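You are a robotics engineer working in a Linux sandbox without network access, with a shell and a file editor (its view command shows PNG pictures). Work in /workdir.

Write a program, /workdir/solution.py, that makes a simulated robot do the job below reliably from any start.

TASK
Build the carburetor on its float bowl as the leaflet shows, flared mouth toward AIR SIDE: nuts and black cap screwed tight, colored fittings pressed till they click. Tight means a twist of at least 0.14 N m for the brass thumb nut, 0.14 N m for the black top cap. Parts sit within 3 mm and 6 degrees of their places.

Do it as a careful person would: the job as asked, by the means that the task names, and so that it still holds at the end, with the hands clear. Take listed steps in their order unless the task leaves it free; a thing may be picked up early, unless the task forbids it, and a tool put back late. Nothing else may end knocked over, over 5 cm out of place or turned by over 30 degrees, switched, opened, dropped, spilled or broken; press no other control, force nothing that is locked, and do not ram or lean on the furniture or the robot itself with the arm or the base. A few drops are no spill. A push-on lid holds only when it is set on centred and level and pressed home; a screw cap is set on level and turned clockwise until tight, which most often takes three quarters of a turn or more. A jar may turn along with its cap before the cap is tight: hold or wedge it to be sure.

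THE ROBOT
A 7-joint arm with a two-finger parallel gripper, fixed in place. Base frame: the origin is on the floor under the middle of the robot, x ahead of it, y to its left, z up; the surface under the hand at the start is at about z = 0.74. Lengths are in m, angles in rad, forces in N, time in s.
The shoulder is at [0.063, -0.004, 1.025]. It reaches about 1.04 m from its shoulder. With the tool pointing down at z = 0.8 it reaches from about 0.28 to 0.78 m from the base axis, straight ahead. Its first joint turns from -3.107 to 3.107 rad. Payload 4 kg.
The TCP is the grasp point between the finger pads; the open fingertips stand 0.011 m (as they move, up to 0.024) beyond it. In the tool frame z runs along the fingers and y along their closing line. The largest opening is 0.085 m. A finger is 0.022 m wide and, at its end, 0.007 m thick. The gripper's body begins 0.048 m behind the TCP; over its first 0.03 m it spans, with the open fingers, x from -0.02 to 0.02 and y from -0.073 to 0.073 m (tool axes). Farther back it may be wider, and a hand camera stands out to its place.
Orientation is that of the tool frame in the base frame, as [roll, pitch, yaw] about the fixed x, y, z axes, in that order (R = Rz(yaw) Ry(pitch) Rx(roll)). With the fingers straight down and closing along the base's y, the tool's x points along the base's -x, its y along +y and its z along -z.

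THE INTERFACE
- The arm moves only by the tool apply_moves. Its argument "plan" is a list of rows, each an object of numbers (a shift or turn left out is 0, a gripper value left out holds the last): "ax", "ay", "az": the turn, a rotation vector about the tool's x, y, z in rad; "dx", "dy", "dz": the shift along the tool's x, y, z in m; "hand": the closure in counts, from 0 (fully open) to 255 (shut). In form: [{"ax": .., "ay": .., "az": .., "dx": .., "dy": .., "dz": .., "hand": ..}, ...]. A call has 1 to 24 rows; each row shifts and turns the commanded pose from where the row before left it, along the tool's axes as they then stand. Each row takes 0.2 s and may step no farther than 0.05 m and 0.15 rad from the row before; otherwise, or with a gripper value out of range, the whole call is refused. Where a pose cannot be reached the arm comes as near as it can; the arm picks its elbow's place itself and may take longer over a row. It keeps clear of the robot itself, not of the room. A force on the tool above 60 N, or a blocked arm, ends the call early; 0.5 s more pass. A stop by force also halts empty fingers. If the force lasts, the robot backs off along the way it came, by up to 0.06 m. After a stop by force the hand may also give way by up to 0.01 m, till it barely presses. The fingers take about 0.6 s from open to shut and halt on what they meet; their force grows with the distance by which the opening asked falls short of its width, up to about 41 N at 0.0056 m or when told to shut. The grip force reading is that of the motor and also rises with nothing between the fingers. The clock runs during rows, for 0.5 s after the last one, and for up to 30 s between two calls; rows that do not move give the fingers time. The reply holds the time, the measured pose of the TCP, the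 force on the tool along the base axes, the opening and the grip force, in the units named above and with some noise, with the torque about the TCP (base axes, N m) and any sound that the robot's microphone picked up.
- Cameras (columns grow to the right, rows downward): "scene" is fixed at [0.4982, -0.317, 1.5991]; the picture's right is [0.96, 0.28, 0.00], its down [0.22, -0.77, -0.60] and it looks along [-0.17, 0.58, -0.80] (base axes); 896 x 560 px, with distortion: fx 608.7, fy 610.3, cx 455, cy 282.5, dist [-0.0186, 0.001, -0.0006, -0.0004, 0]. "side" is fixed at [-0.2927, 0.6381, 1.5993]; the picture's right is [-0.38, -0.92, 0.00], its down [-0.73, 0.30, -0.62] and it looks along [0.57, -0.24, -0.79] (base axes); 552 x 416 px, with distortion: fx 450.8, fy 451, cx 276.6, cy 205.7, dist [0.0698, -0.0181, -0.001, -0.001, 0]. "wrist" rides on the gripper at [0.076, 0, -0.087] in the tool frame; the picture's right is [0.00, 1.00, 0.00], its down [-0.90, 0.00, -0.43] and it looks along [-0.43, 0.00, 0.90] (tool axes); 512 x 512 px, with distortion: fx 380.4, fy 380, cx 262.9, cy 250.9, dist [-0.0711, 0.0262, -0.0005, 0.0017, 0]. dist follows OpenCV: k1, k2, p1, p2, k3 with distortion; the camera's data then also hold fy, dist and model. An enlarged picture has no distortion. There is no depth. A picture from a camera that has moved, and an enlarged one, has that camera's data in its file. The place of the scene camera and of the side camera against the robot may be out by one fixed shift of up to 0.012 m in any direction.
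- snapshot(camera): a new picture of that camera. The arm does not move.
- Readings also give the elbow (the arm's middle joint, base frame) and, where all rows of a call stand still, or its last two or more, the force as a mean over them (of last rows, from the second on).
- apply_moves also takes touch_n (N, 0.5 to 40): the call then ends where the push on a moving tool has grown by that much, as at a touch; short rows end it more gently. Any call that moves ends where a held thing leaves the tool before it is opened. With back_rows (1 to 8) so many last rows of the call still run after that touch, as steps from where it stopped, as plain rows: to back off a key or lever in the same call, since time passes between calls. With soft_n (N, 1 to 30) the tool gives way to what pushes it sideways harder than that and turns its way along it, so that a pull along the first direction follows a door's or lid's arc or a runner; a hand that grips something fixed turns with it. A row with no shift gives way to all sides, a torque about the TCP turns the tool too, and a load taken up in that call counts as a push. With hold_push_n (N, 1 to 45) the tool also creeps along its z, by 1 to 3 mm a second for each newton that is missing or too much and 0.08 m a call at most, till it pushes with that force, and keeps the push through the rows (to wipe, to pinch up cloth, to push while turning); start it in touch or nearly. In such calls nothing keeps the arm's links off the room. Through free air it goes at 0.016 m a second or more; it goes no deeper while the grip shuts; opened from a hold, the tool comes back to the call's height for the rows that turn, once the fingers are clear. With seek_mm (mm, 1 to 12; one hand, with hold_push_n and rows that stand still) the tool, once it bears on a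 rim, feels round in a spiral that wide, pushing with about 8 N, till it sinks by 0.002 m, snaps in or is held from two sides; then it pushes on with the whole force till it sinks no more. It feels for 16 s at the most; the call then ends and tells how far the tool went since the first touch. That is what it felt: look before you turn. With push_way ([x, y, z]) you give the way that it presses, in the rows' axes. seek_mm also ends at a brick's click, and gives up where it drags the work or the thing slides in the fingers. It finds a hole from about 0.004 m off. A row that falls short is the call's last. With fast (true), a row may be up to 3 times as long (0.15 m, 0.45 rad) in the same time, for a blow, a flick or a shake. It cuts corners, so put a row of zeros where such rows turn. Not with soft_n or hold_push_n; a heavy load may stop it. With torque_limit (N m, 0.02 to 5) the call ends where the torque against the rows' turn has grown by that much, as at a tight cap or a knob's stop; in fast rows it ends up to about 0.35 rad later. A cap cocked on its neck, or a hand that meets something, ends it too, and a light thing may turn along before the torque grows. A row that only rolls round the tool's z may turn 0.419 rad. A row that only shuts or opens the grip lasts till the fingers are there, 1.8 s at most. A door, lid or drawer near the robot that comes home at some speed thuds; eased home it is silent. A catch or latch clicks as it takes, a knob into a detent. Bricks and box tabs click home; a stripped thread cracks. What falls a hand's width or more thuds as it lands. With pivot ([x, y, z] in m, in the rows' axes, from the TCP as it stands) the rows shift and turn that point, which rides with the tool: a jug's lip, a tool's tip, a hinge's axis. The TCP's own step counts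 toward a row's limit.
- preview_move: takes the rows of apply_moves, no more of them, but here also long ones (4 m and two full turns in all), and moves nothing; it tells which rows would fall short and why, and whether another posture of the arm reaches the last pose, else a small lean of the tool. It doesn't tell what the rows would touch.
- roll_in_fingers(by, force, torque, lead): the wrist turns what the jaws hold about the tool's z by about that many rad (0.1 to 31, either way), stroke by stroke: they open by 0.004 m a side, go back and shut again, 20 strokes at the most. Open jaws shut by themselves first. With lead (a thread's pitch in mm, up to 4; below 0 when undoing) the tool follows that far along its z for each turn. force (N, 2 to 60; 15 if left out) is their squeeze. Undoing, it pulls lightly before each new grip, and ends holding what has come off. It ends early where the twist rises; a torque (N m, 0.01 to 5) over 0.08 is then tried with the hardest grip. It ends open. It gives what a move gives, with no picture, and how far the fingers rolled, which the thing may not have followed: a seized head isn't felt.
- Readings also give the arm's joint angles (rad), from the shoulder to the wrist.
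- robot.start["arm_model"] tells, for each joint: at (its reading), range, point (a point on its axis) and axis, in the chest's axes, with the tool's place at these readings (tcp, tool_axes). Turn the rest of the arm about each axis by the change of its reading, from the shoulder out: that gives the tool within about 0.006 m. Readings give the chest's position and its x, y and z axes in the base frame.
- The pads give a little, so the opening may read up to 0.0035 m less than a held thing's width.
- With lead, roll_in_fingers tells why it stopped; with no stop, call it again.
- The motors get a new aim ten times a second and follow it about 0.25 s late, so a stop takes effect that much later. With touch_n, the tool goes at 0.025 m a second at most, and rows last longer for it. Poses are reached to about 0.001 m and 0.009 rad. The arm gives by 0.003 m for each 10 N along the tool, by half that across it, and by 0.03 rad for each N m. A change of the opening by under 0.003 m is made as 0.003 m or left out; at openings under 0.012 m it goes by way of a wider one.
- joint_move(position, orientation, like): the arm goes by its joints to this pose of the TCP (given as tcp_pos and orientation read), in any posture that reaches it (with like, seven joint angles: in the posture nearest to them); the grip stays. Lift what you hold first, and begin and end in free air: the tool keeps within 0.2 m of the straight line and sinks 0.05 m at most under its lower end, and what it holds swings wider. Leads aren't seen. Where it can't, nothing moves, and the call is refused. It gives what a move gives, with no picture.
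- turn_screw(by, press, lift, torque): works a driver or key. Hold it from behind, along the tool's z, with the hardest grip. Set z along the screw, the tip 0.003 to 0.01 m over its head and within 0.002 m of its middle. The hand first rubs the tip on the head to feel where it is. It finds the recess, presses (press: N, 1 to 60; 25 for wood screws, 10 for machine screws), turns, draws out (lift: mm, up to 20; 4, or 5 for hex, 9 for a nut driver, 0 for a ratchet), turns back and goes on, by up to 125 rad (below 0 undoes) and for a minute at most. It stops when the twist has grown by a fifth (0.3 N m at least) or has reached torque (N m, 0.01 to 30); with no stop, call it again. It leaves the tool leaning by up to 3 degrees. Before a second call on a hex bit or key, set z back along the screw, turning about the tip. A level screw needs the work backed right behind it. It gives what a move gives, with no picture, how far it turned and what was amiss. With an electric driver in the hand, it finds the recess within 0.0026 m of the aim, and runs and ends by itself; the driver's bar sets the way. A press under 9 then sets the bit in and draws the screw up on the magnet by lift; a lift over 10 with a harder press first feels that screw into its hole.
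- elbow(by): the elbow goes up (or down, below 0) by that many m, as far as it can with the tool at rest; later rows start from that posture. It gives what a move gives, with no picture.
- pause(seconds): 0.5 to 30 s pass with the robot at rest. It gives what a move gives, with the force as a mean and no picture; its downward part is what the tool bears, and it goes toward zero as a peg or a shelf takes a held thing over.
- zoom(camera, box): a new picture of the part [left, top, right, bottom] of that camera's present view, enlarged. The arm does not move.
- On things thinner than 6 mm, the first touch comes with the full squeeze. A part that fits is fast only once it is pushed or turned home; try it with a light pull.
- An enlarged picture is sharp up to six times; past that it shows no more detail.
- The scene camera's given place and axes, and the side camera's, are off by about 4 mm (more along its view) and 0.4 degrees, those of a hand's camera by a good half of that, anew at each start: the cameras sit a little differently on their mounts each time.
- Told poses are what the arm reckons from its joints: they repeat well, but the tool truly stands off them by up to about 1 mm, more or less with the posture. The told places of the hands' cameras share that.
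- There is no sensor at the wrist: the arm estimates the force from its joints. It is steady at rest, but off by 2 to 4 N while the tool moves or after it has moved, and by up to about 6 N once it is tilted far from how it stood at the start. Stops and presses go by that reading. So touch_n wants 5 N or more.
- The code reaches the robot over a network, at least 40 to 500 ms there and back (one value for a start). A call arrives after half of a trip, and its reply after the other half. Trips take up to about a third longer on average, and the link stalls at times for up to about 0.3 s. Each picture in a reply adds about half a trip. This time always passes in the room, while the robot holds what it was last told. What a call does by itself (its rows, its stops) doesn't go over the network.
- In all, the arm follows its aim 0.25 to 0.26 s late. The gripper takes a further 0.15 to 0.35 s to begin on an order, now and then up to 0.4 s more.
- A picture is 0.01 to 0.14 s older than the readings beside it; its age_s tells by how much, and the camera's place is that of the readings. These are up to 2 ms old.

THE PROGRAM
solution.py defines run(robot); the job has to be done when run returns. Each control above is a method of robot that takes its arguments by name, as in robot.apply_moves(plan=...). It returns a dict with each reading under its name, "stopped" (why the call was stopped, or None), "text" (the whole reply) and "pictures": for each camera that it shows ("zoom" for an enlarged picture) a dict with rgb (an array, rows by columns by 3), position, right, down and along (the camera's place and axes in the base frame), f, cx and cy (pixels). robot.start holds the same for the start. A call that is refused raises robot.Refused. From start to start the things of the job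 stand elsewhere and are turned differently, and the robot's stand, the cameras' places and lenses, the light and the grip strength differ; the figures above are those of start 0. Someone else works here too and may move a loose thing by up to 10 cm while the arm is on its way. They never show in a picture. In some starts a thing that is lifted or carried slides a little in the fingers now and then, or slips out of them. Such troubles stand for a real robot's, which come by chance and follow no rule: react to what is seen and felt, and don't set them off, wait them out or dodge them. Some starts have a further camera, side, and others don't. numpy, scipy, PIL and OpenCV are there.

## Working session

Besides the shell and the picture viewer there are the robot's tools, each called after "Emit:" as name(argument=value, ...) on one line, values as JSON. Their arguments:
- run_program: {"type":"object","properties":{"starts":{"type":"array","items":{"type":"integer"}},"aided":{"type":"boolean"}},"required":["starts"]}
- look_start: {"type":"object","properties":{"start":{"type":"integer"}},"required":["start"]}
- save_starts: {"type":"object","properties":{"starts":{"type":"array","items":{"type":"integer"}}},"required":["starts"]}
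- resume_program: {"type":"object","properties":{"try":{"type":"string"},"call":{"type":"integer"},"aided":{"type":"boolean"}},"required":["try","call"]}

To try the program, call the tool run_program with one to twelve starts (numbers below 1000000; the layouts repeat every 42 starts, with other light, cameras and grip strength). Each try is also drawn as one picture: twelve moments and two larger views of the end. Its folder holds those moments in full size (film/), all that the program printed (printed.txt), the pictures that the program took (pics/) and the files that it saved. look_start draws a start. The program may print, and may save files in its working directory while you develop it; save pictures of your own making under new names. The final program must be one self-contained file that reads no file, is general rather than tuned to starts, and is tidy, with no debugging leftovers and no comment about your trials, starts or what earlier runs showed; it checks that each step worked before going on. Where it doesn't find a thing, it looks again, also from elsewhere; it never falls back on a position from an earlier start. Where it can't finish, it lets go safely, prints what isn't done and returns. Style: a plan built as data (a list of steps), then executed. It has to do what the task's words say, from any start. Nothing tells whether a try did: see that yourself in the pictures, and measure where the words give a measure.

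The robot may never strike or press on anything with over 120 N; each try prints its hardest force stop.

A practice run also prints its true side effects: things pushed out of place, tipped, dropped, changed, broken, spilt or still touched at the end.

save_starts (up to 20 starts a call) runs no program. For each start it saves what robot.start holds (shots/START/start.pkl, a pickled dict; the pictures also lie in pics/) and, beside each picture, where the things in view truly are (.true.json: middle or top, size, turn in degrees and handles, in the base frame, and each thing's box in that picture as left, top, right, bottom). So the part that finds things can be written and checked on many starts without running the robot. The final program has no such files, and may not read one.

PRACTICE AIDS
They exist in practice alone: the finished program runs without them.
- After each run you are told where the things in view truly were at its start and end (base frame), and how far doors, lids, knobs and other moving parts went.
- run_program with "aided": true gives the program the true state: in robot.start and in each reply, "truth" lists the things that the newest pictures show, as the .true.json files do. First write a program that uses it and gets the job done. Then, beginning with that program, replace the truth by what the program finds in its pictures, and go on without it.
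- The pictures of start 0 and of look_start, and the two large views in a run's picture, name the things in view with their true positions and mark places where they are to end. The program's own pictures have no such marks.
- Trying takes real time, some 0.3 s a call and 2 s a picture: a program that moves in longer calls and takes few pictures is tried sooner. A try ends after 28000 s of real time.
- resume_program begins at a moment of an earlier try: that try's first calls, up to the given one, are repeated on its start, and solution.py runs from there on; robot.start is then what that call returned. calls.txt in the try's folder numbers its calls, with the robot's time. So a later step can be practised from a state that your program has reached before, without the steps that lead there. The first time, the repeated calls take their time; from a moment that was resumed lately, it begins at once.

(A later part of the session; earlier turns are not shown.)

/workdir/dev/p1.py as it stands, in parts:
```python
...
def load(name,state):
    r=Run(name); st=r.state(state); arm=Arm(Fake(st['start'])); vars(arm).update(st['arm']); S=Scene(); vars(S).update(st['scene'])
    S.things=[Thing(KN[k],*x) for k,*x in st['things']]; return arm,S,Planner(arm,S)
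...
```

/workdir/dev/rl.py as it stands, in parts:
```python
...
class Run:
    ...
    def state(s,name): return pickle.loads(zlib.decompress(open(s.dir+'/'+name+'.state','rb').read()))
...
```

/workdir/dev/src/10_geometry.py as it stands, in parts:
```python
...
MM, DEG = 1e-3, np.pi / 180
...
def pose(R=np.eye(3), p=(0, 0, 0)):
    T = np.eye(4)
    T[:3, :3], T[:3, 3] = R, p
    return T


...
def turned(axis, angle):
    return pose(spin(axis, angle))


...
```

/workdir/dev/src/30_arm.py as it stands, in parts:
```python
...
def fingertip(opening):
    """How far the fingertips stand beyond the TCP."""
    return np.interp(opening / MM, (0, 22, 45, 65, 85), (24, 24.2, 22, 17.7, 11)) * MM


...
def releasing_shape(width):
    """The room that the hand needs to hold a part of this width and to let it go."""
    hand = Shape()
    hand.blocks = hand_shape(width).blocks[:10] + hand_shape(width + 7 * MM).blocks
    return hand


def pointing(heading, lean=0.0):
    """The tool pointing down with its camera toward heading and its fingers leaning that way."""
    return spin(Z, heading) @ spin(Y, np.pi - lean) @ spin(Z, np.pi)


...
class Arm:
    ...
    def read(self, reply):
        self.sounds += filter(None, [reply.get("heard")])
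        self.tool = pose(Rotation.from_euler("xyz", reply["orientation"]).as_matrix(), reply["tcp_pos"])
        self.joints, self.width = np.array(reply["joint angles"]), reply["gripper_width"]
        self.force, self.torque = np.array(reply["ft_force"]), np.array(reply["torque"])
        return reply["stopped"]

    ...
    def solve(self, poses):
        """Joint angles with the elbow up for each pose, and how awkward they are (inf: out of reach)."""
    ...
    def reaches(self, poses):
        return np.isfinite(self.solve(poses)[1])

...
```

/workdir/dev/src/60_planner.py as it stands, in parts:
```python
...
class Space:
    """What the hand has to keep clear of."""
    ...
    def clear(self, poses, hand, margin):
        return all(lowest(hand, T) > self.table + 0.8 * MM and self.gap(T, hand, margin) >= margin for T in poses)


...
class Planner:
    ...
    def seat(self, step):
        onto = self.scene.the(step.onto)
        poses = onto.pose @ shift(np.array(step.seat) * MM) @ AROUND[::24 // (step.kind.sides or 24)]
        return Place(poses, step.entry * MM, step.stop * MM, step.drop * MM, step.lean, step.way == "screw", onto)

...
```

```bash
cd /workdir; grep -E "^# nut|^# twist|^roll|^arc|Trace|Error|stopped" runs/033_start42/log.txt | cut -c1-700
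```

```text
arc 90.0
# nut first [(0.8, -109.0, 0)] hand [ 0.4  3.2 43. ] yaw -135.9
  516 apply {'torque_limit': 0.4, 'n': 5} z=98.8 F=[ 2.3  0.4 -0.7] tz=-0.340 w=22.1 g=27 stopped in row 4: the torque grew by the amount asked 
# twist 0.34 [ 85. 111.  82.  55.  59.  61.]
# nut 0 [(0.8, -107.0, 0)] hand [-0.4  6.6 40.5] yaw -126.4
  527 apply {'torque_limit': 0.4, 'n': 5} z=98.9 F=[1.9 5.8 1.5] tz=-0.130 w=21.6 g=31 stopped in row 4: the torque grew by the amount asked 
# twist 0.25 [113. 167. 136. 106. 118. 118.]
# nut 1 [(0.8, -105.0, 0)] hand [-2.   4.8 40.9] yaw -116.6
  538 apply {'torque_limit': 0.4, 'n': 5} z=98.8 F=[4.  7.7 1.7] tz=-0.180 w=21.6 g=28 stopped in row 3: the torque grew by the amount asked 
# twist 0.00 [ 89. 148. 186. 127. 141. 154.]
# nut 2 [(0.8, -103.0, 0)] hand [-1.7  3.5 40.6] yaw -111.4
  549 apply {'torque_limit': 0.4, 'n': 5} z=98.3 F=[0.7 3.  1. ] tz=-0.220 w=21.6 g=25 stopped in row 3: the torque grew by the amount asked 
# twist 0.45 [142. 169. 163. 102. 111. 126.]
# nut 3 [(0.8, -100.0, 0)] hand [-3.4 -1.4 39.7] yaw -106.2
  560 apply {'torque_limit': 0.4, 'n': 5} z=99.9 F=[ 0.2 -3.1  0.2] tz=0.060 w=19.6 g=36 stopped in row 3: the torque grew by the amount asked 
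# twist 0.51 [150. 150. 181.  92. 117. 120.]
# nut 4 [(0.8, -99.0, 0)] hand [-2.9 -1.7 41.2] yaw -105.7
  571 apply {'torque_limit': 0.4, 'n': 5} z=98.9 F=[ 0.3 -0.6  1.2] tz=-0.080 w=0.0 g=26 stopped in row 2: the torque grew by the amount asked 
# twist 2.76 [240. 337. 311.   8.  19.  34.]
# nut 5 [(0.8, -25.0, 0)] hand [-6.  -9.8 39.6] yaw -99.7
  582 apply {'torque_limit': 0.4, 'n': 5} z=102.6 F=[ 3.1  6.5 -3.3] tz=-0.070 w=21.6 g=36 stopped in row 3: the torque grew by the amount asked 
# twist 0.30 [ 74. 160. 193.  98. 113. 125.]
# nut 6 [(0.8, -1.0, 0)] hand [-1.5  3.1 45.1] yaw -113.0
  593 apply {'torque_limit': 0.4, 'n': 5} z=98.0 F=[2.8 4.2 3. ] tz=-0.140 w=21.6 g=36 stopped in row 3: the torque grew by the amount asked 
# twist 0.83 [147. 174. 200.  85.  86. 101.]
# nut 7 [(0.8, -13.0, 0)] hand [-4.   0.2 40.7] yaw -111.4
roll 0.15  0]]
# nut 0.15 [(0.8, -60.0, 0)] hand [-5.  -2.3 46.3] yaw -162.7
roll 0.2  0.0, 1.0]]
stopped: the force on the tool changed by as much as was asked; the commanded pose is now the measured one
# nut 0.2 [(0.8, -75.0, 0)] hand [-1.1 -0.2 85.4] yaw -143.2
  610 apply {'n': 16} z=136.5 F=[-0.9 -0.2  2.2] tz=-0.180 w=85.2 g=0 stopped in row 2: the force on the tool passed its limit at 74 N (the readings are from after the stop) {'stops so far': '1, the hardest at 74 N'}
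roll 0.3  0]]
stopped: the twist at the wrist rose to the torque asked for
# nut 0.3 [(0.8, -90.0, 0)] hand [ 0.3  0.2 41.6] yaw 121.1
roll 0.5  0]]
# nut 0.5 [(0.8, -91.0, 0)] hand [ 0.5  0.2 41. ] yaw 104.6
```

```bash
cd /workdir; head -40 runs/033_start42/log.txt | cut -c1-200; ls runs/033_start42/pics | head; grep -n "def arc" -A22 dev/src/60_planner.py
```

```text
arc 90.0
  512 apply {'n': 3} z=101.3 F=[ 0.6 -2.5  2.1] tz=-0.070 w=28.8 g=0  
# nut first [(0.8, -109.0, 0)] hand [ 0.4  3.2 43. ] yaw -135.9
  514 apply {'n': 15} z=98.8 F=[ 2.1 -2.   0.7] tz=-0.070 w=31.2 g=0  {'out of reach, approached as far as the arm can': 'row 4 (row 4: joint 7 at its end (1 is at the shoulder); short by 0.0 m and 0.
  515 apply {'n': 1, 'hand': 213} z=99.0 F=[-1.  -3.2  0.2] tz=-0.160 w=22.1 g=28  
  516 apply {'torque_limit': 0.4, 'n': 5} z=98.8 F=[ 2.3  0.4 -0.7] tz=-0.340 w=22.1 g=27 stopped in row 4: the torque grew by the amount asked 
  517 apply {'n': 1} z=98.6 F=[ 6.6 10.  -0.3] tz=0.850 w=21.6 g=28  
  518 apply {'n': 1} z=98.7 F=[11.1 11.2  0.9] tz=1.110 w=21.6 g=27  
  519 apply {'n': 1} z=98.8 F=[ 7.8 14.4  2.3] tz=0.820 w=22.1 g=28  
  520 apply {'n': 1, 'hand': 168} z=98.5 F=[ 4.  13.2 -1.5] tz=0.550 w=28.3 g=0  
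  521 apply {'n': 1} z=98.7 F=[ 4.5 14.6 -1. ] tz=0.550 w=28.3 g=0  
  522 apply {'n': 1} z=98.8 F=[ 7.4 17.1 -1.9] tz=0.590 w=28.3 g=0  
  523 apply {'n': 1} z=99.0 F=[ 5.7 17.3 -0.2] tz=0.610 w=28.3 g=0  
# twist 0.34 [ 85. 111.  82.  55.  59.  61.]
# nut 0 [(0.8, -107.0, 0)] hand [-0.4  6.6 40.5] yaw -126.4
  525 apply {'n': 15} z=99.1 F=[ 1.3 -0.8 -0.5] tz=-0.230 w=29.3 g=0  {'out of reach, approached as far as the arm can': 'row 4 (row 4: joint 7 at its end (1 is at the shoulder); short by 0.0 m and 0.
  526 apply {'n': 1, 'hand': 213} z=98.7 F=[ 2.7 -1.3 -0.8] tz=-0.260 w=22.1 g=32  
  527 apply {'torque_limit': 0.4, 'n': 5} z=98.9 F=[1.9 5.8 1.5] tz=-0.130 w=21.6 g=31 stopped in row 4: the torque grew by the amount asked 
  528 apply {'n': 1} z=98.9 F=[ 7.2 14.3 -0.2] tz=1.130 w=22.1 g=30  
  529 apply {'n': 1} z=99.0 F=[10.9 14.8  0.6] tz=1.670 w=22.1 g=31  
  530 apply {'n': 1} z=99.2 F=[11.3 19.3  1.5] tz=1.360 w=21.6 g=31  
  531 apply {'n': 1, 'hand': 168} z=98.8 F=[ 5.3 22.  -2.9] tz=0.950 w=28.3 g=0  
  532 apply {'n': 1} z=99.0 F=[ 8.6 21.8 -1. ] tz=1.060 w=28.3 g=0  
  533 apply {'n': 1} z=99.1 F=[ 7.1 22.8 -1.3] tz=1.180 w=28.1 g=0  
  534 apply {'n': 1} z=99.3 F=[10.3 24.7 -2.5] tz=1.180 w=28.3 g=0  
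# twist 0.25 [113. 167. 136. 106. 118. 118.]
# nut 1 [(0.8, -105.0, 0)] hand [-2.   4.8 40.9] yaw -116.6
  536 apply {'n': 15} z=98.5 F=[ 1.  -3.1 -0.5] tz=-0.200 w=28.8 g=0  {'out of reach, approached as far as the arm can': 'row 3 (row 3: joint 7 at its end (1 is at the shoulder); short by 0.0 m and 0.
  537 apply {'n': 1, 'hand': 213} z=98.4 F=[ 0.8 -1.7 -0.1] tz=-0.240 w=22.1 g=28  
  538 apply {'torque_limit': 0.4, 'n': 5} z=98.8 F=[4.  7.7 1.7] tz=-0.180 w=21.6 g=28 stopped in row 3: the torque grew by the amount asked 
  539 apply {'n': 1} z=98.9 F=[6.5 9.7 0.2] tz=0.890 w=22.1 g=28  
  540 apply {'n': 1} z=98.9 F=[10.  17.5 -0.4] tz=1.480 w=22.1 g=28  
  541 apply {'n': 1} z=99.2 F=[11.1 22.2 -1.2] tz=1.860 w=22.1 g=28  
  542 apply {'n': 1, 'hand': 168} z=98.7 F=[ 7.7 24.9 -2.3] tz=1.210 w=28.3 g=0  
  543 apply {'n': 1} z=98.5 F=[ 8.4 27.  -1.9] tz=1.270 w=28.3 g=0  
  544 apply {'n': 1} z=98.8 F=[ 9.6 28.8 -3. ] tz=1.410 w=28.3 g=0  
  545 apply {'n': 1} z=98.9 F=[ 9.8 30.3 -2.5] tz=1.540 w=28.3 g=0  
# twist 0.00 [ 89. 148. 186. 127. 141. 154.]
# nut 2 [(0.8, -103.0, 0)] hand [-1.7  3.5 40.6] yaw -111.4
  547 apply {'n': 14} z=98.7 F=[ 2.8 -1.   2.9] tz=-0.120 w=28.8 g=0  {'out of reach, approached as far as the arm can': 'row 3 (row 3: joint 7 at its end (1 is at the shoulder); short by 0.001 m and 
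557_zoom.json
557_zoom.png
559_zoom.json
559_zoom.png
570_zoom.json
570_zoom.png
581_zoom.json
581_zoom.png
592_zoom.json
592_zoom.png
180:    def arc(self, T, width, space, margin, rise=0.0):
181-        """The longest free turn of the hand about its own axis here: its first pose and its angle."""
182-        middle = T @ turned(Z, self.arm.solve(T)[0][0, 6])
183-        angles = np.arange(-150, 151, 10) * DEG
184-        hand = releasing_shape(width)
185-        poses = [middle @ turned(Z, angle) for angle in angles]
186-        free = [reached and space.clear([P], hand, margin) and self.arm.reaches(raised(P, rise))[0]
187-                for P, reached in zip(poses, self.arm.reaches(poses))]
188-        runs = [run for run, in ndimage.find_objects(ndimage.label(free)[0])]
189-        if not runs:
190-            return T, 0
191-        run = max(runs, key=lambda run: run.stop - run.start)
192-        return poses[run.start], angles[run.stop - 1] - angles[run.start]
193-
194-    def delivery(self, place, hold, width, space, margin):
195-        """The part's pose at a place for this hold (the tool in the part's frame), and how far over it the hand stays clear."""
196-        tools = place.poses @ hold
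197-        over = np.array([raised(T, place.entry + 15 * MM) for T in tools])
198-        cost = self.arm.solve(tools)[1] + self.arm.solve(over)[1] + np.where(tools[:, 2, 2] < -0.3, 0, np.inf)
199-        hand = releasing_shape(width)
200-        if place.screwed and np.isfinite(cost.min()):
201-            first, angle = self.arc(tools[cost.argmin()], width, space, margin, place.entry + 15 * MM)
202-            return (first @ inv(hold), 0) if angle > 35 * DEG else None
```

View /workdir/runs/033_start42/film.png

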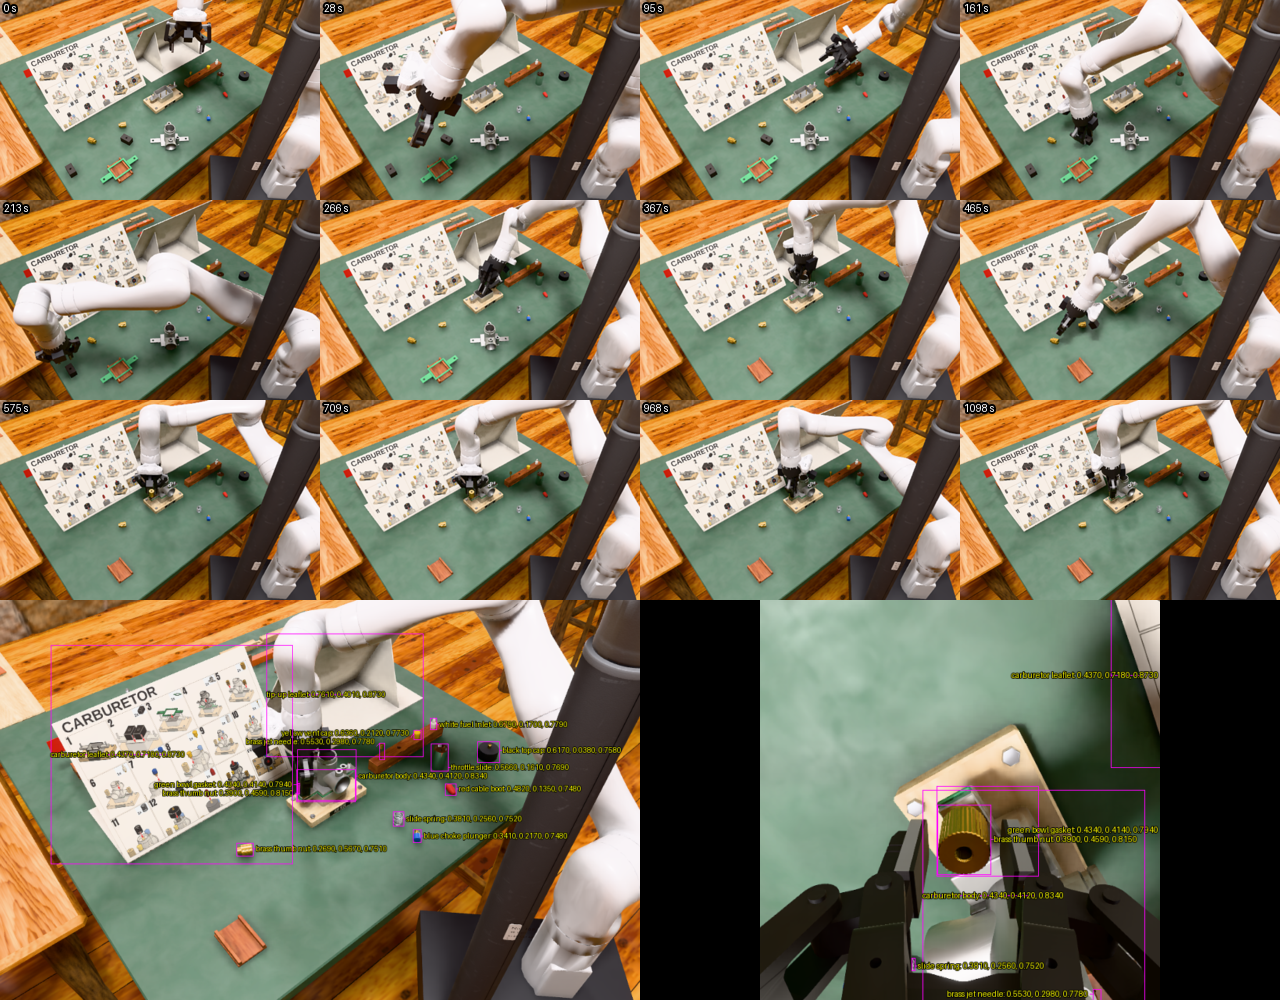

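```bash
cd /workdir; cat dev/p1.py | head -40; sed -n 1,180p dev/src/60_planner.py
```

```text
"p1.py RUN STATE: plan view of a saved state"
import sys; exec(open('/workdir/dev/rl.py').read())
class Fake:
    def __init__(s,st): s.start=st
def load(name,state):
    r=Run(name); st=r.state(state); arm=Arm(Fake(st['start'])); vars(arm).update(st['arm']); S=Scene(); vars(S).update(st['scene'])
    S.things=[Thing(KN[k],*x) for k,*x in st['things']]; return arm,S,Planner(arm,S)
def plan_view(S,size=700,extra=()):
    im=np.full((size,size,3),255,np.uint8); B=inv(S.the(BOWL).pose); k=size/1.3
    px=lambda p:(put(B,p)[...,:2]*(k,-k)+(size/2,size*.55)).astype(int)
    cv2.polylines(im,[cv2.convexHull(px(S.top).astype(np.int32))],True,(0,150,0))
    for p,z in zip(px(S.clutter),S.clutter[:,2]): cv2.circle(im,tuple(map(int,p)),2,(0,0,255) if z>S.table+.03 else (0,200,255),-1)
    for t in S.things:
        for p in px(put(t.pose,t.kind.shape.skin))[::2]: cv2.circle(im,tuple(map(int,p)),0,(120,0,0) if t.loose else (130,130,130),-1)
        if t.loose: cv2.putText(im,t.kind.name.split()[-1],tuple(map(int,px(t.middle)+6)),0,.4,(0,0,0))
    cv2.circle(im,tuple(map(int,px(np.zeros(3)))),8,(0,0,0),2)
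    return im
if __name__=='__main__':
    ims=[plan_view(load(*a.split(':'))[1]) for a in sys.argv[1:]]
    cv2.imwrite('/workdir/dev/a.png',np.hstack(ims))


# ------------------------------------------------------- grasps and free ways

HOVER, SPARE = 65 * MM, 11 * MM
MARGINS = (5 * MM, 2.5 * MM, 0.8 * MM)
AROUND = np.array([turned(Z, k * 15 * DEG) for k in range(24)])


def raised(T, height):
    return shift(height * Z) @ T


def backed(T, distance):
    return T @ shift(-distance * Z)


def lowest(shape, T):
    return put(T, shape.corners)[:, 2].min()


class Space:
    """What the hand has to keep clear of."""

    def __init__(self, scene, without=None):
        self.table = scene.table
        skins = [put(thing.pose, thing.kind.shape.skin) for thing in scene.others(without)]
        self.points = np.vstack([scene.clutter, *skins]).astype(np.float32)

    def gap(self, T, hand, enough):
        """The least distance between the hand at this pose and the things, up to enough."""
        corners = put(T, hand.corners)
        low, high = (corners.min(0) - enough).astype(np.float32), (corners.max(0) + enough).astype(np.float32)
        near = self.points[self.points[:, 2] > low[2]]
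        for k in (0, 1):
            near = near[(near[:, k] > low[k]) & (near[:, k] < high[k])]
        near = put(inv(T), near)
        near = near[((near > hand.corners.min(0) - enough) & (near < hand.corners.max(0) + enough)).all(1)]
        for low, high, _ in hand.blocks if len(near) else ():
            enough = min(enough, norm(np.maximum(np.maximum(low - near, near - high), 0)).min())
        return enough

    def clear(self, poses, hand, margin):
        return all(lowest(hand, T) > self.table + 0.8 * MM and self.gap(T, hand, margin) >= margin for T in poses)


@dataclass
class Grasp:
    """The tool's pose in a part's frame. Grasps with the same key differ by a turn about a round part's axis only.

    give: how much narrower the part can get by turning between the shutting fingers.
    """
    pose: np.ndarray
    width: float
    lean: float = 0
    cost: float = 0
    key: tuple = ()
    give: float = 0


@cache
def grasps_of(kind):
    grasps = []
    for grip in kind.grips:
        first, last = grip.zone
        stretch = np.linspace(first, last, 41)
        lines = [level(k * 15 * DEG) for k in range(24)] if grip.across is None else [grip.across, -grip.across]
        for lean, height, past in product(range(-180, 180, 15), np.arange(first - 5, last + 6, 1.5), (-2.5, -1.2, 0, 2.5, 4, 6)):
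            sin, cos = np.sin(lean * DEG), np.cos(lean * DEG)
            if past and abs(sin) < 0.6:
                continue
            behind_tip, aside = (stretch - height) * cos + past, (stretch - height) * sin
            covered = (behind_tip > 1.2) & (behind_tip < 36) & (abs(aside) < 10)
            bite = covered.mean() * (last - first)
            if bite < 0.5 * grip.bite or bite > grip.bite + 12:
                continue
            cost = 1.5 * max(1 - bite / grip.bite, 0) + 0.03 * max(bite - grip.bite, 0) + 0.3 * (grip is not kind.grips[0])
            cost += 0.5 * max(1 - behind_tip[covered].mean() / 4, 0)
            if abs(sin) > 0.6:
                cost += 0.02 * abs(stretch[covered].mean() - np.clip(kind.shape.middle[2] / MM, first, last))
            for number, line in enumerate(lines):
                along = sin * np.cross(line, Z) - cos * Z
                point = height * MM * Z + (past * MM - fingertip(grip.width * MM)) * along
                key = (grip.width, lean, height, past, number if kind.sides == 1 else 0)
                grasps.append(Grasp(pose(np.c_[np.cross(line, along), line, along], point), grip.width * MM, abs(lean), cost, key))
    length = 2 * kind.shape.middle[2]
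    for along, line, past in product(AROUND[:, :3, 0], (Z, -Z), (0, 2, 4, 6)) if kind.sides == 0 else ():
        point = length / 2 * Z + (past * MM - fingertip(length)) * along
        grasps.append(Grasp(pose(np.c_[np.cross(line, along), line, along], point), length, 90, 1.4 - 0.15 * past, ("ends", past, line[2])))
    return grasps


def squared(thing):
    """The same thing in the frame that suits planning: the upper end up if both are alike, y level if it is round."""
    T, kind = thing.pose, thing.kind
    if kind.reversible and T[2, 2] < -0.3:
        T = reversed_pose(kind, T)
    if kind.sides == 0 and abs(T[2, 2]) < 0.9:
        side = unit(np.cross(Z, T[:3, 2]))
        T = pose(np.c_[np.cross(side, T[:3, 2]), side, T[:3, 2]], T[:3, 3])
    return T


def reversed_pose(kind, T):
    return T @ shift(2 * kind.shape.middle[2] * Z) @ turned(X, np.pi)


@dataclass
class Place:
    """Poses that would all do for a part; the rest is as in Step, but in m."""
    poses: np.ndarray
    entry: float = 0
    stop: float = 0
    drop: float = 0
    lean: float = 180
    screwed: bool = False
    onto: Thing = None


class Planner:
    def __init__(self, arm, scene):
        self.arm, self.scene = arm, scene

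    def seat(self, step):
        onto = self.scene.the(step.onto)
        poses = onto.pose @ shift(np.array(step.seat) * MM) @ AROUND[::24 // (step.kind.sides or 24)]
        return Place(poses, step.entry * MM, step.stop * MM, step.drop * MM, step.lean, step.way == "screw", onto)

    def free_spots(self, thing, reach):
        """Roomy spots on the table at about this reach, the best first."""
        spots = self.scene.top[self.scene.on_table(self.scene.top, 0.06)]
        off = abs(norm((spots - self.arm.shoulder)[:, :2]) - reach)
        spots, off = spots[off < 0.13], off[off < 0.13]
        room = cKDTree(Space(self.scene, thing).points[:, :2]).query(spots[:, :2])[0]
        order = np.argsort(0.3 * off + 0.03 * norm(spots - thing.middle) - np.minimum(room, 0.11))
        chosen = []
        for spot, free in zip(spots[order], room[order]):
            if free > thing.kind.shape.reach + 0.015 and all(norm(spot - other) > 0.08 for other in chosen):
                chosen.append(np.r_[spot[:2], self.scene.table])
        return chosen[:4]

    def leads_on(self, thing, T, places):
        """Whether a part at this pose could be taken on to one of the places with room to spare."""
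        present, thing.pose = thing.pose, T
        onward = self.grasp(thing, places, MARGINS[:1])
        thing.pose = present
        return onward is not None

    def upright_places(self, thing, seat):
        """Places to stand a part up from which it can go to its seat, the best first."""
        kind, rack, places = thing.kind, self.scene.the(RACK), []
        for number in (1, 2, 3) if 0 < kind.peg < 20 else (0,) if kind.peg else ():
            hole = self.scene.hole(number)
            if all(norm((other.middle - hole)[:2]) > 15 * MM for other in self.scene.things if other is not rack):
                places.append(Place(shift(hole - kind.peg * MM * Z) @ AROUND, kind.peg * MM, drop=0.5 * kind.peg * MM, onto=rack))
        for spot in self.free_spots(thing, 0.52) if UPRIGHT in kind.tilts else ():
            facing = shift(spot) @ turned(Z, self.arm.outward(spot)) @ AROUND @ kind.rests[0]
            places += [Place(facing, drop=MM)] if kind.sides == 0 else [Place(T[None]) for T in facing[::6]]
        return (place for place in places if self.leads_on(thing, place.poses[0], [seat]))

    def lying_places(self, thing, seat):
        """Places to lay a part down from which it can go to its seat or be stood up."""
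        rests = [rest for rest in thing.kind.rests if abs(rest[2, 2]) < 0.5]
        for rest, spot, aside in product(rests, self.free_spots(thing, 0.6), (0, -45, 45, -90, 90)):
            T = shift(spot) @ turned(Z, self.arm.outward(spot) + np.pi + aside * DEG - heading_of(rest[:3, 2])) @ rest
            if self.leads_on(thing, T, chain([seat], self.upright_places(thing, seat))):
                yield Place(T @ AROUND if thing.kind.sides == 0 else T[None], drop=MM)

    def next_move(self, thing, step):
        """The grasp and the place for a part's next move toward its seat, or None."""
        seat = self.seat(step)
        for margins in (MARGINS[:2], MARGINS[2:]):
            for places in ([seat], islice(self.upright_places(thing, seat), 4), islice(self.lying_places(thing, seat), 4)):
                if move := self.grasp(thing, places, margins):
                    return move
            if move := self.pinch(thing, margins[-1]):
                return move
        return None

    def arc(self, T, width, space, margin, rise=0.0):
```

```bash
cd /workdir; sed -n 180,320p dev/src/60_planner.py; cat dev/src/70_finder.py
```

```text
    def arc(self, T, width, space, margin, rise=0.0):
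        """The longest free turn of the hand about its own axis here: its first pose and its angle."""
        middle = T @ turned(Z, self.arm.solve(T)[0][0, 6])
        angles = np.arange(-150, 151, 10) * DEG
        hand = releasing_shape(width)
        poses = [middle @ turned(Z, angle) for angle in angles]
        free = [reached and space.clear([P], hand, margin) and self.arm.reaches(raised(P, rise))[0]
                for P, reached in zip(poses, self.arm.reaches(poses))]
        runs = [run for run, in ndimage.find_objects(ndimage.label(free)[0])]
        if not runs:
            return T, 0
        run = max(runs, key=lambda run: run.stop - run.start)
        return poses[run.start], angles[run.stop - 1] - angles[run.start]

    def delivery(self, place, hold, width, space, margin):
        """The part's pose at a place for this hold (the tool in the part's frame), and how far over it the hand stays clear."""
        tools = place.poses @ hold
        over = np.array([raised(T, place.entry + 15 * MM) for T in tools])
        cost = self.arm.solve(tools)[1] + self.arm.solve(over)[1] + np.where(tools[:, 2, 2] < -0.3, 0, np.inf)
        hand = releasing_shape(width)
        if place.screwed and np.isfinite(cost.min()):
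            first, angle = self.arc(tools[cost.argmin()], width, space, margin, place.entry + 15 * MM)
            return (first @ inv(hold), 0) if angle > 35 * DEG else None
        for k in np.argsort(cost)[:np.isfinite(cost).sum()]:
            if space.clear([raised(tools[k], place.drop), over[k], backed(over[k], 30 * MM)], hand, margin):
                height = place.drop
                while height > 0 and space.clear([raised(tools[k], max(height - MM, 0))], hand, min(margin, 1.5 * MM)):
                    height = max(height - MM, 0)
                return place.poses[k], height
        return None

    def fingertips_on(self, part):
        """The tool's pose at which the shut fingers stand on top of a part, with most room round them."""
        space, top = Space(self.scene, part), put(part.pose, part.kind.shape.top * Z)
        tools = np.array([pose(pointing(heading), top + fingertip(0) * Z) @ shift(aside * MM * Y)
                          for heading, aside in product(np.arange(0, 360, 15) * DEG, (0, -3, 3))])
        room = np.array([space.gap(raised(T, -2 * MM), hand_shape(0), 4 * MM) for T in tools])
        cost = self.arm.solve(tools)[1] + 0.1 * between(tools[:, :3, 0], self.arm.tool[:3, 0]) + (0.4 * norm(tools[:, :2, 3] - top[:2]) - room) / MM
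        return tools[cost.argmin()]

    def way_out(self, thing, T):
        """The tool's poses that take a gripped part off its rest."""
        racked = thing.kind.peg and thing.pose[2, 2] > 0.9
        up = raised(T, (thing.kind.peg * bool(racked) + 10) * MM)
        return [up, backed(up, 35 * MM)]

    def grasp(self, thing, places, margins=MARGINS):
        """The best grasp with which a part can be taken and brought to one of the places, and that place; or None."""
        frames = [squared(thing)]
        if thing.kind.reversible and abs(frames[0][2, 2]) < 0.3:
            frames.append(squared(Thing(thing.kind, reversed_pose(thing.kind, frames[0]))))
        options = [(frame, grasp) for frame in frames for grasp in grasps_of(thing.kind)]
        tools = np.array([frame @ grasp.pose for frame, grasp in options])
        kept = np.flatnonzero((tools[:, 2, 2] < -0.4) & (abs(tools[:, 2, 1]) < 0.52))
        tools, lean = tools[kept], np.arccos(-tools[kept, 2, 2].clip(-1, 1))
        cost = np.array([options[k][1].cost for k in kept]) + 0.5 * lean ** 2 + 0.3 * (lean > 0.1) + 2.5 * abs(tools[:, 2, 1])
        cost += self.arm.solve(tools)[1]
        cost[~self.arm.reaches(tools @ shift(-HOVER * Z))] = np.inf
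        for width in {grasp.width for _, grasp in options}:
            tips = np.vstack([hand_shape(width).corners, hand_shape(width + SPARE).corners])
            low = (tools[:, 2, :3] @ tips.T).min(1) + tools[:, 2, 3] < self.scene.table + 0.8 * MM
            cost[low & np.array([options[k][1].width == width for k in kept])] = np.inf
        around, without = Space(self.scene), Space(self.scene, thing)

        @cache
        def takes(k, margin):
            width = options[kept[k]][1].width
            out, hand = self.way_out(thing, tools[k]), hand_shape(width + SPARE)
            return (without.clear([backed(tools[k], back * HOVER) for back in (0, 0.25, 0.6, 1)] + out, hand, margin)
                    and self.arm.reaches(out).all() and around.clear([tools[k]], hand, 0.8 * MM))

        order = np.argsort(cost)[:np.isfinite(cost).sum()]
        for place in places if any(takes(k, margins[-1]) for k in order) else ():
            for margin in margins:
                delivered = {}
                for k in order:
                    frame, grasp = options[kept[k]]
                    if grasp.lean > place.lean or delivered.get(grasp.key) is False or not takes(k, margin):
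                        continue
                    delivered[grasp.key] = self.delivery(place, grasp.pose, grasp.width, without, min(margin, 2 * MM)) is not None
                    if delivered[grasp.key]:
                        thing.pose = frame
                        return grasp, place
        return None

    def pinch(self, thing, margin):
        """Any grasp that will lift a hemmed-in part off the table, and a place for it in the open; or None."""
        around, without, table = Space(self.scene), Space(self.scene, thing), self.scene.table
        middle, corners, narrowest = thing.middle, thing.corners, min(grip.width for grip in thing.kind.grips) * MM
        if corners[:, 2].min() > table + 3 * MM or norm((without.points - middle)[:, :2]).min() > 0.07:
            return None
        grasps = []
        for heading, lean, roll, aside in product(range(0, 360, 15), (0, -15, 15, -30, 30), (0, -10, 10), (0, -4, 4, -8, 8)):
            axes = pointing(heading * DEG, lean * DEG) @ spin(X, roll * DEG)
            span = (corners - middle) @ axes[:, 1]
            width = round(np.ptp(span), 3)
            if width + SPARE > WIDEST:
                continue
            tools = (pose(axes, middle + axes @ (aside * MM, span.min() + width / 2, past * MM - fingertip(width))) for past in (5, 3, 1))
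            for T in islice((T for T in tools if lowest(hand_shape(width + SPARE), T) > table + 1.5 * MM), 1):
                cost = 0.1 * abs(aside) + 0.01 * abs(lean) + 0.03 * abs(roll) + 0.05 * (T[2, 3] - table) / MM
                grasps.append(Grasp(inv(thing.pose) @ T, width, cost=cost, give=max(width - narrowest, 0)))
        turns = np.array([swung(thing.pose, thing.kind.shape, k * 15 * DEG) for k in range(24)])
        places = [Place(shift((spot - middle) * (1, 1, 0)) @ turns, drop=MM) for spot in self.free_spots(thing, 0.55)]
        for room, grasp in product((2 * margin, margin), sorted(grasps, key=lambda grasp: grasp.cost)):
            T, hand = thing.pose @ grasp.pose, hand_shape(grasp.width + SPARE)
            way = [backed(T, back * HOVER) for back in (0, 0.25, 0.6, 1)] + self.way_out(thing, T)
            if without.clear(way, hand, room) and around.clear([T], hand, 0.8 * MM) and self.arm.reaches(way).all():
                for place in places:
                    if self.delivery(place, grasp.pose, grasp.width, without, 2 * MM):
                        return grasp, place
        return None

    def route(self, goal, hand, held):
        """Poses to go by, joint by joint, so as to come to the goal without touching anything."""
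        arm, space = self.arm, Space(self.scene, held)
        ends = [space.gap(T, hand, 0.03) for T in (arm.aim, goal)]

        def lifted(T, height, radius):
            T = raised(T, max(self.scene.table + height - lowest(hand, T), 0))
            inward = -level(arm.outward(T[:3, 3]))
            T = shift(inward * max(norm((T[:3, 3] - arm.shoulder)[:2]) - radius, 0)) @ T
            return next((P for P in (shift(inward * k * 0.02) @ T for k in range(20)) if arm.reaches(P)[0]), T)

        def passes(T, margin):
            near = [0.6 * gap + 0.15 * norm((T - end)[:3, 3]) for gap, end in zip(ends, (arm.aim, goal))]
            return space.clear([T], hand, min(margin, *near))

        short = norm((goal - arm.aim)[:2, 3]) < 0.1 or min(lowest(hand, arm.aim), lowest(hand, goal)) > self.scene.table + 0.09
        ways = [[goal]] if short else []
        for height, radius in ((0.1, 1), (0.16, 1), (0.16, 0.45), (0.22, 1), (0.22, 0.45), (0.36, 1), (0.36, 0.45)):
            way = [lifted(arm.aim, height, radius), lifted(goal, height, radius), goal]
            ways.append([T for T, same in zip(way, (arm.aim, goal, None)) if same is None or norm((T - same)[:3, 3]) > 5 * MM])
        for margin, way in product((0.02, 0.008, 0.002), ways):
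            if arm.reaches(way).all() and all(passes(T, margin) for T in arm.swing(way)):
                return way
        raise Trouble("no free way for the hand")


# ------------------------------------------------------------ finding things

SURVEY = [(0, 0), (-25, 0), (-50, 0), (-40, 1), (-15, 1), (15, 1), (40, 1), (50, 0), (25, 0)]
LIKELY = 0.35
SEARCH_ORDER = [GASKET, BODY, FLOAT, VENT, NUT, CAP, BOOT, CHOKE, INLET, NEEDLE, SPRING, SLIDE]


def ball(point, radius):
    return point + radius * np.vstack([np.eye(3), -np.eye(3)])


class Lost(Trouble):
    """A part is not where it was."""


class Hopeless(Trouble):
    """Trying again would not help."""


class Finder:
    """Moves the hand about and keeps the scene up to date."""

    def __init__(self, robot):
        self.robot, self.arm, self.scene = robot, Arm(robot), Scene()
        self.camera, self.planner = Camera(self.arm), Planner(self.arm, self.scene)
        self.held, self.hold, self.grip, self.heading = None, None, 0.0, 0.0

    # ---- moving

    def hand(self):
        """The hand's shape, with what it holds."""
        hand = Shape()
        hand.blocks = list(hand_shape(round(max(self.arm.width, self.arm.opening), 3)).blocks)
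        if self.held:
            shape = self.held.kind.shape
            for corners in [corners for corners, _ in shape.solids] if shape.reach > 0.04 else [shape.corners]:
                corners = put(inv(self.hold), corners) / MM
                hand.block(None, corners.min(0), corners.max(0))
        return hand

    def moved(self, stopped):
        """Check a move through free air."""
        if self.held:
            self.held.pose = self.arm.tool @ inv(self.hold)
            if self.arm.width < self.grip - 5 * MM:
                part, self.held = self.held, None
                part.score = 0
                raise Lost(f"the {part.kind.name} slipped out of the fingers")
        if stopped:
            raise Trouble(f"the arm was stopped: {stopped}")

    def travel(self, goal):
        for T in self.planner.route(goal, self.hand(), self.held):
            self.moved(self.arm.go(T))
            if norm(self.arm.force) > 20:
                raise Trouble("the hand met something on its way")

    def spread(self, opening):
        """Set the empty fingers, higher up if there is no room for that here."""
        space = Space(self.scene)
        for _ in range(4):
            if not space.clear([self.arm.aim], hand_shape(opening), 5 * MM):
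                self.moved(self.arm.slide(raised(self.arm.aim, 0.03)))
        self.arm.jaws(opening)

    # ---- looking

    def screens(self, thing):
        return [(other.kind.shape, other.pose) for other in self.scene.others(thing)
                if norm(other.middle - thing.middle) < 0.1 + other.kind.shape.reach]

    def views_of(self, points, count, distance):
        """Enlarged pictures of the points, from sides that differ."""
        middle, space, hand = points.mean(0), Space(self.scene), self.hand()
        choices = list(product(np.arange(-150, 151, 30) * DEG, (-0.2, 0, 0.2, 0.445, 0.7, 0.95), (0, 0.05, 0.12)))
        tools = np.array([self.camera.gaze(middle, self.arm.outward(middle) + turn, lean, distance + more) for turn, lean, more in choices])
        rays = (tools @ self.camera.mount)[:, :3, 2]
        cost = self.arm.solve(tools)[1] + 4 * np.array(choices)[:, 2] + 0.5 * abs(between(rays, -Z) - 0.45)
        round_about = space.points - middle
        round_about = round_about[(norm(round_about) > norm(points - middle).max() + 3 * MM) & (norm(round_about) < distance)]
        cost += [3 * (norm(np.cross(round_about[round_about @ ray < 0], ray)) < 12 * MM).any() for ray in rays]
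        views, fresh = [], 1 - 0.1 * between(tools[:, :3, 0], self.arm.tool[:3, 0])
        while len(views) < count and np.isfinite(cost.min()):
            k = (cost - fresh).argmin()
            cost[k] = np.inf
            if not space.clear([tools[k]], hand, 0.015):
                continue
            self.travel(tools[k])
            views.append(self.camera.look(points))
            apart = between(rays, rays[k]) + 0.3 * between(tools[:, :3, 0], tools[k, :3, 0])
            fresh = apart if len(views) == 1 else np.minimum(fresh, apart)
        return views

    def sweep(self, aside=0.0, out=0.0):
        """Pictures of the whole table from high above."""
        views = []
        for turn, far in SURVEY:
            heading = self.heading + (turn + aside) * DEG
            T = self.camera.gaze(level(heading) * (0.55 + 0.25 * far + out) + self.scene.table * Z, heading,
                                 0.445 + 0.3 * far + out, 0.5 + 0.05 * far)
            if self.scene.things:
                self.travel(T)
            else:
                self.moved(self.arm.go(T))
            views.append(self.camera.look())
        self.camera.tone = self.scene.find_table(views)
        for view in views:
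            view.tone = self.camera.tone
        return views

    def fixed_views(self):
        views = [View(self.robot.snapshot(camera=name)["pictures"][name]) for name in self.robot.start["pictures"] if name != "wrist"]
        for view in views:
            view.tone = self.scene.find_table([view])
        return views

    def measure(self, thing, views, slack=4, reaches=(4, 3, 2, 1.5, 1, 0.7, 0.5)):
        """Fit a thing at rest to the views; gives the share of its edges that were met."""
        upright = thing.kind.sides == 0 and abs(thing.pose[2, 2]) > 0.9
        tilt = 1.2 * bool(upright and thing.kind.peg)
        thing.pose, met = fit(thing.kind.shape, thing.pose, views, (slack, slack, 0.4, tilt, tilt, 0 if upright else 2.5 * slack),
                              screens=self.screens(thing), reaches=reaches)
        return met

    def sight(self, kind, views, others):
        """Likely places of a thing of this kind, judged by colour and by edges, the best first."""
        found = [thing for thing in self.scene.spot(kind, views, others)[:8] if thing.score > 0.2]
        merits = [thing.score * (1 + self.measure(thing, views, reaches=(4, 3, 2, 1.5))) for thing in found]
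        return [found[k] for k in np.argsort(merits)[::-1]]

    def add(self, kind, views):
        found = self.sight(kind, views, self.scene.things)
        if not found:
            return None
        self.scene.things.append(found[0])
        if kind is GASKET and found[0].pose[2, 3] > self.scene.table + 7 * MM and not self.scene.the(CRADLE):
            self.scene.things.append(Thing(CRADLE, raised(found[0].pose, -CRADLE_TOP * MM), loose=False))
        return found[0]

    def calibrate(self, bowl):
        """Measure the bowl, the table's height and the camera's error together; then see which side has the label."""
        views = self.views_of(bowl.corners, 7, 0.25)
        for widest in (12, 6, 20, 6):
            bowl.pose, met = fit(BOWL.shape, bowl.pose, views, (5, 5, 3, 0, 0, 3), mount=self.camera.error,
                                 reaches=np.r_[np.linspace(widest, 2, 15), 1.5, 1, 1, 0.7, 0.5, 0.5])
            if met > 0.8:
                break
        if met < 0.6:
            raise Trouble("the float bowl could not be measured")
        self.scene.table = bowl.pose[2, 3]
        shades = []
        for T in (bowl.pose, bowl.pose @ turned(Z, np.pi)):
            label, wood = (put(T, grid(xs, [-45], np.arange(7, 16, 2)) * MM) for xs in (np.arange(-28, 29), np.r_[-70:-40, 40:70]))
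            facing = [view for view in views if unit(view.pose[:3, 3] - label.mean(0)) @ T[:3, 1] < -0.08]
            shade = [np.median(view.sample(view.tint[..., 2], view.pixels(label))) - np.median(view.sample(view.tint[..., 2], view.pixels(wood))) for view in facing]
            shades.append(np.median(shade) if shade else -0.3)
        if shades[1] < shades[0]:
            bowl.pose = bowl.pose @ turned(Z, np.pi)
        self.note("shades", shades)

    def note(self, *words):
        pass

    def survey(self):
        scene = self.scene
        for name, picture in self.robot.start["pictures"].items():
            if name != "wrist":
                scene.find_table([View(picture)])
        self.heading = heading_of(scene.top[norm(scene.top[:, :2]) < 0.9].mean(0))
        self.arm.slide(raised(self.arm.aim, 0.05))
        views = self.sweep()
        fixed = self.fixed_views()
        bowl = self.add(BOWL, views)
        if not bowl:
            raise Trouble("the float bowl was not found")
        bowl.loose = False
        scene.carve([(view, 6 * MM) for view in views] + [(view, 20 * MM) for view in fixed])
        self.calibrate(bowl)
        for view in views:
            view.pose = view.told @ twist(self.camera.error)
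        for _ in range(2):
            scene.things += filter(None, [scene.find_stand(views + fixed, views)])
        rack = self.add(RACK, views)
        if rack:
            rack.loose = False
            if rack.pose[:3, 0] @ bowl.pose[:3, 0] < 0:
                rack.pose = rack.pose @ turned(Z, np.pi)
        for kind in SEARCH_ORDER:
            for _ in range(sum(step.kind is kind for step in PLAN)):
                self.add(kind, views)
        scene.carve([(view, 6 * MM) for view in views] + [(view, 20 * MM) for view in fixed])

    def examine(self, thing):
        """Look at a loose part closely and mend its pose and its score."""
        kind, others, before = thing.kind, self.scene.others(thing), thing.score
        views = self.views_of(ball(thing.middle, kind.shape.reach + 8 * MM), 2, 0.18 + kind.shape.reach)
        if not views:
            thing.score = 0
            return
        poses = [thing.pose] + [guess.pose for guess in self.scene.match_at(views[0], views[0].pixels(thing.middle), kind, others)]
        poses += [swung(T, kind.shape, np.pi) for T in poses if kind.sides == 1 or kind.sides == 0 and abs(T[2, 2]) < 0.9]
        scores = []
        for T in poses:
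            thing.pose = T
            met = self.measure(thing, views)
            shows_hole = kind is FLOAT and abs(T[2, 2]) > 0.9  # on its side, a float has the same outline
            scores.append((met * self.scene.likeness(thing, views, others) * (1 + 0.09 * shows_hole), met, thing.pose))
        score, met, thing.pose = max(scores, key=lambda entry: entry[0])
        thing.score = max(score, 0.85 * before * met)
        self.note("examine", kind.name, [(round(float(s), 2), round(float(m), 2), round(T[2, 2], 1)) for s, m, T in scores])

    def candidates(self, kind, known):
        """Places where a loose part of this kind may be: where it was, round about there, and all over the table."""
        scene, tried = self.scene, []
        looks = [partial(self.sweep, aside, out) for aside, out in ((0, 0), (12, -0.08), (-12, 0.05))]
        if known:
            looks.insert(0, partial(self.views_of, ball(np.r_[known.middle[:2], scene.table], 0.15), 2, 0.33))
            scene.things = scene.others(known)
            if known.score:
                yield known
        self.spread(WIDEST)
        for look in looks:
            views = look()
            for others in (scene.things, [thing for thing in scene.things if not thing.loose]):
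                new = (thing for thing in self.sight(kind, views, others) if all(norm(thing.middle - place) > 0.015 for place in tried))
                for thing in islice(new, 2):
                    tried.append(thing.middle)
                    yield thing

    def find(self, kind, known):
        """A loose part of this kind, measured from close by; at best the known one."""
        scene, seen = self.scene, []
        known = known or max((thing for thing in scene.things if thing.kind is kind and thing.loose), key=lambda thing: thing.score, default=None)
        for thing in self.candidates(kind, known):
            seen.append(thing)
            with scene.supposing(thing):
                self.examine(thing)
            if thing.score > kind.sure:
                break
        best = max(seen, key=lambda thing: thing.score, default=None)
        if not best or best.score < LIKELY:
            raise Hopeless(f"the {kind.name} was not found")
        for thing in seen:
            if thing.score > LIKELY and not scene.loose_at(thing):
                scene.enter(thing)
        scene.enter(best)
        if best is not known:
            scene.clutter = scene.clutter[norm((scene.clutter - best.middle)[:, :2]) > kind.shape.reach + 0.02]
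        return best

    def confirm(self, thing):
        """Measure a part once more from where the hand is; gives the share of its edges that were met."""
        view, before = self.camera.look(thing.corners), thing.pose
        met = self.measure(thing, [view], 1.5, (2, 1.5, 1, 0.7, 0.5))
        self.note("confirm", round(float(met), 2), (thing.middle - put(before, thing.kind.shape.middle)) / MM)
        if met < 0.4:
            thing.pose = before
            raise Lost(f"the {thing.kind.name} is no longer at its place")
        return met
```

```bash
cd /workdir; cat > dev/a1.py <<'EOF'
import sys,glob,os; exec(open('/workdir/dev/p1.py').read().split("if __name__")[0])
def runs_of(P,T,width,space,margin):
    middle = T @ turned(Z, P.arm.solve(T)[0][0, 6]); angles = np.arange(-150, 151, 10) * DEG; hand = releasing_shape(width)
    poses = [middle @ turned(Z, a) for a in angles]
    return ''.join('#' if r and space.clear([Q], hand, margin) else '.' for Q, r in zip(poses, P.arm.reaches(poses)))
for name in ['032_start42','032_start46','032_start60','032_start28','032_start29','032_start47']:
    r=Run(name)
    for f in sorted(glob.glob('/workdir/runs/%s/line*.state'%name),key=lambda f:int(os.path.basename(f)[4:-6])):
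        s=os.path.basename(f)[:-6]; st=r.state(s)
        if st['held'] is None or st['things'][st['held']][0] not in('thumb nut','black top cap'): continue
        arm,S,P=load(name,s); part=S.things[st['held']]; o=st['own']; seat=o['seat_']
        if seat[2,3]<.78: continue
        sp=Space(S,part); g=part.kind.grips[0]
        deep = pose(pointing(0), ((g.zone[1] - g.bite - 1) * MM + fingertip(o['grip'])) * Z)
        print(name,s,part.kind.name[-3:],'q7 %.0f'%(-arm.joints[6]/DEG),runs_of(P,seat@o['hold'],o['grip'],sp,2*MM),runs_of(P,seat@deep,o['grip'],sp,2*MM))
EOF
python3 dev/a1.py
```

```text
032_start42 line235 nut q7 -129 ..##########........##########. ..##########........##########.
032_start42 line559 nut q7 -140 .##########........##########.. .##########........##########..
032_start42 line1037 cap q7 -150 ############################### ###############################
032_start46 line221 nut q7 -129 ..##########........##########. ..##########........##########.
032_start46 line452 nut q7 -139 .##########........##########.. .##########........##########..
032_start46 line934 cap q7 -151 ############################### ###############################
032_start60 line272 nut q7 -130 ..##########........##########. ..##########........##########.
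032_start60 line452 nut q7 -139 .##########........##########.. .##########........##########..
032_start60 line832 cap q7 -149 ############################### ###############################
032_start28 line240 nut q7 -128 ..##########........##########. ..##########........##########.
032_start28 line423 nut q7 -138 .##########........##########.. ###########.......###########..
032_start28 line870 cap q7 -149 ############################### ###############################
032_start29 line247 nut q7 -129 ..###########.......########### ..##########........##########.
032_start29 line451 nut q7 -139 .##########........##########.. .##########........##########..
032_start29 line892 cap q7 -149 ############################### ###############################
032_start47 line212 nut q7 -128 ..##########........##########. ..##########........##########.
032_start47 line486 nut q7 -141 .##########........##########.. .#########.........#########...
032_start47 line910 cap q7 -150 ############################### ###############################
```

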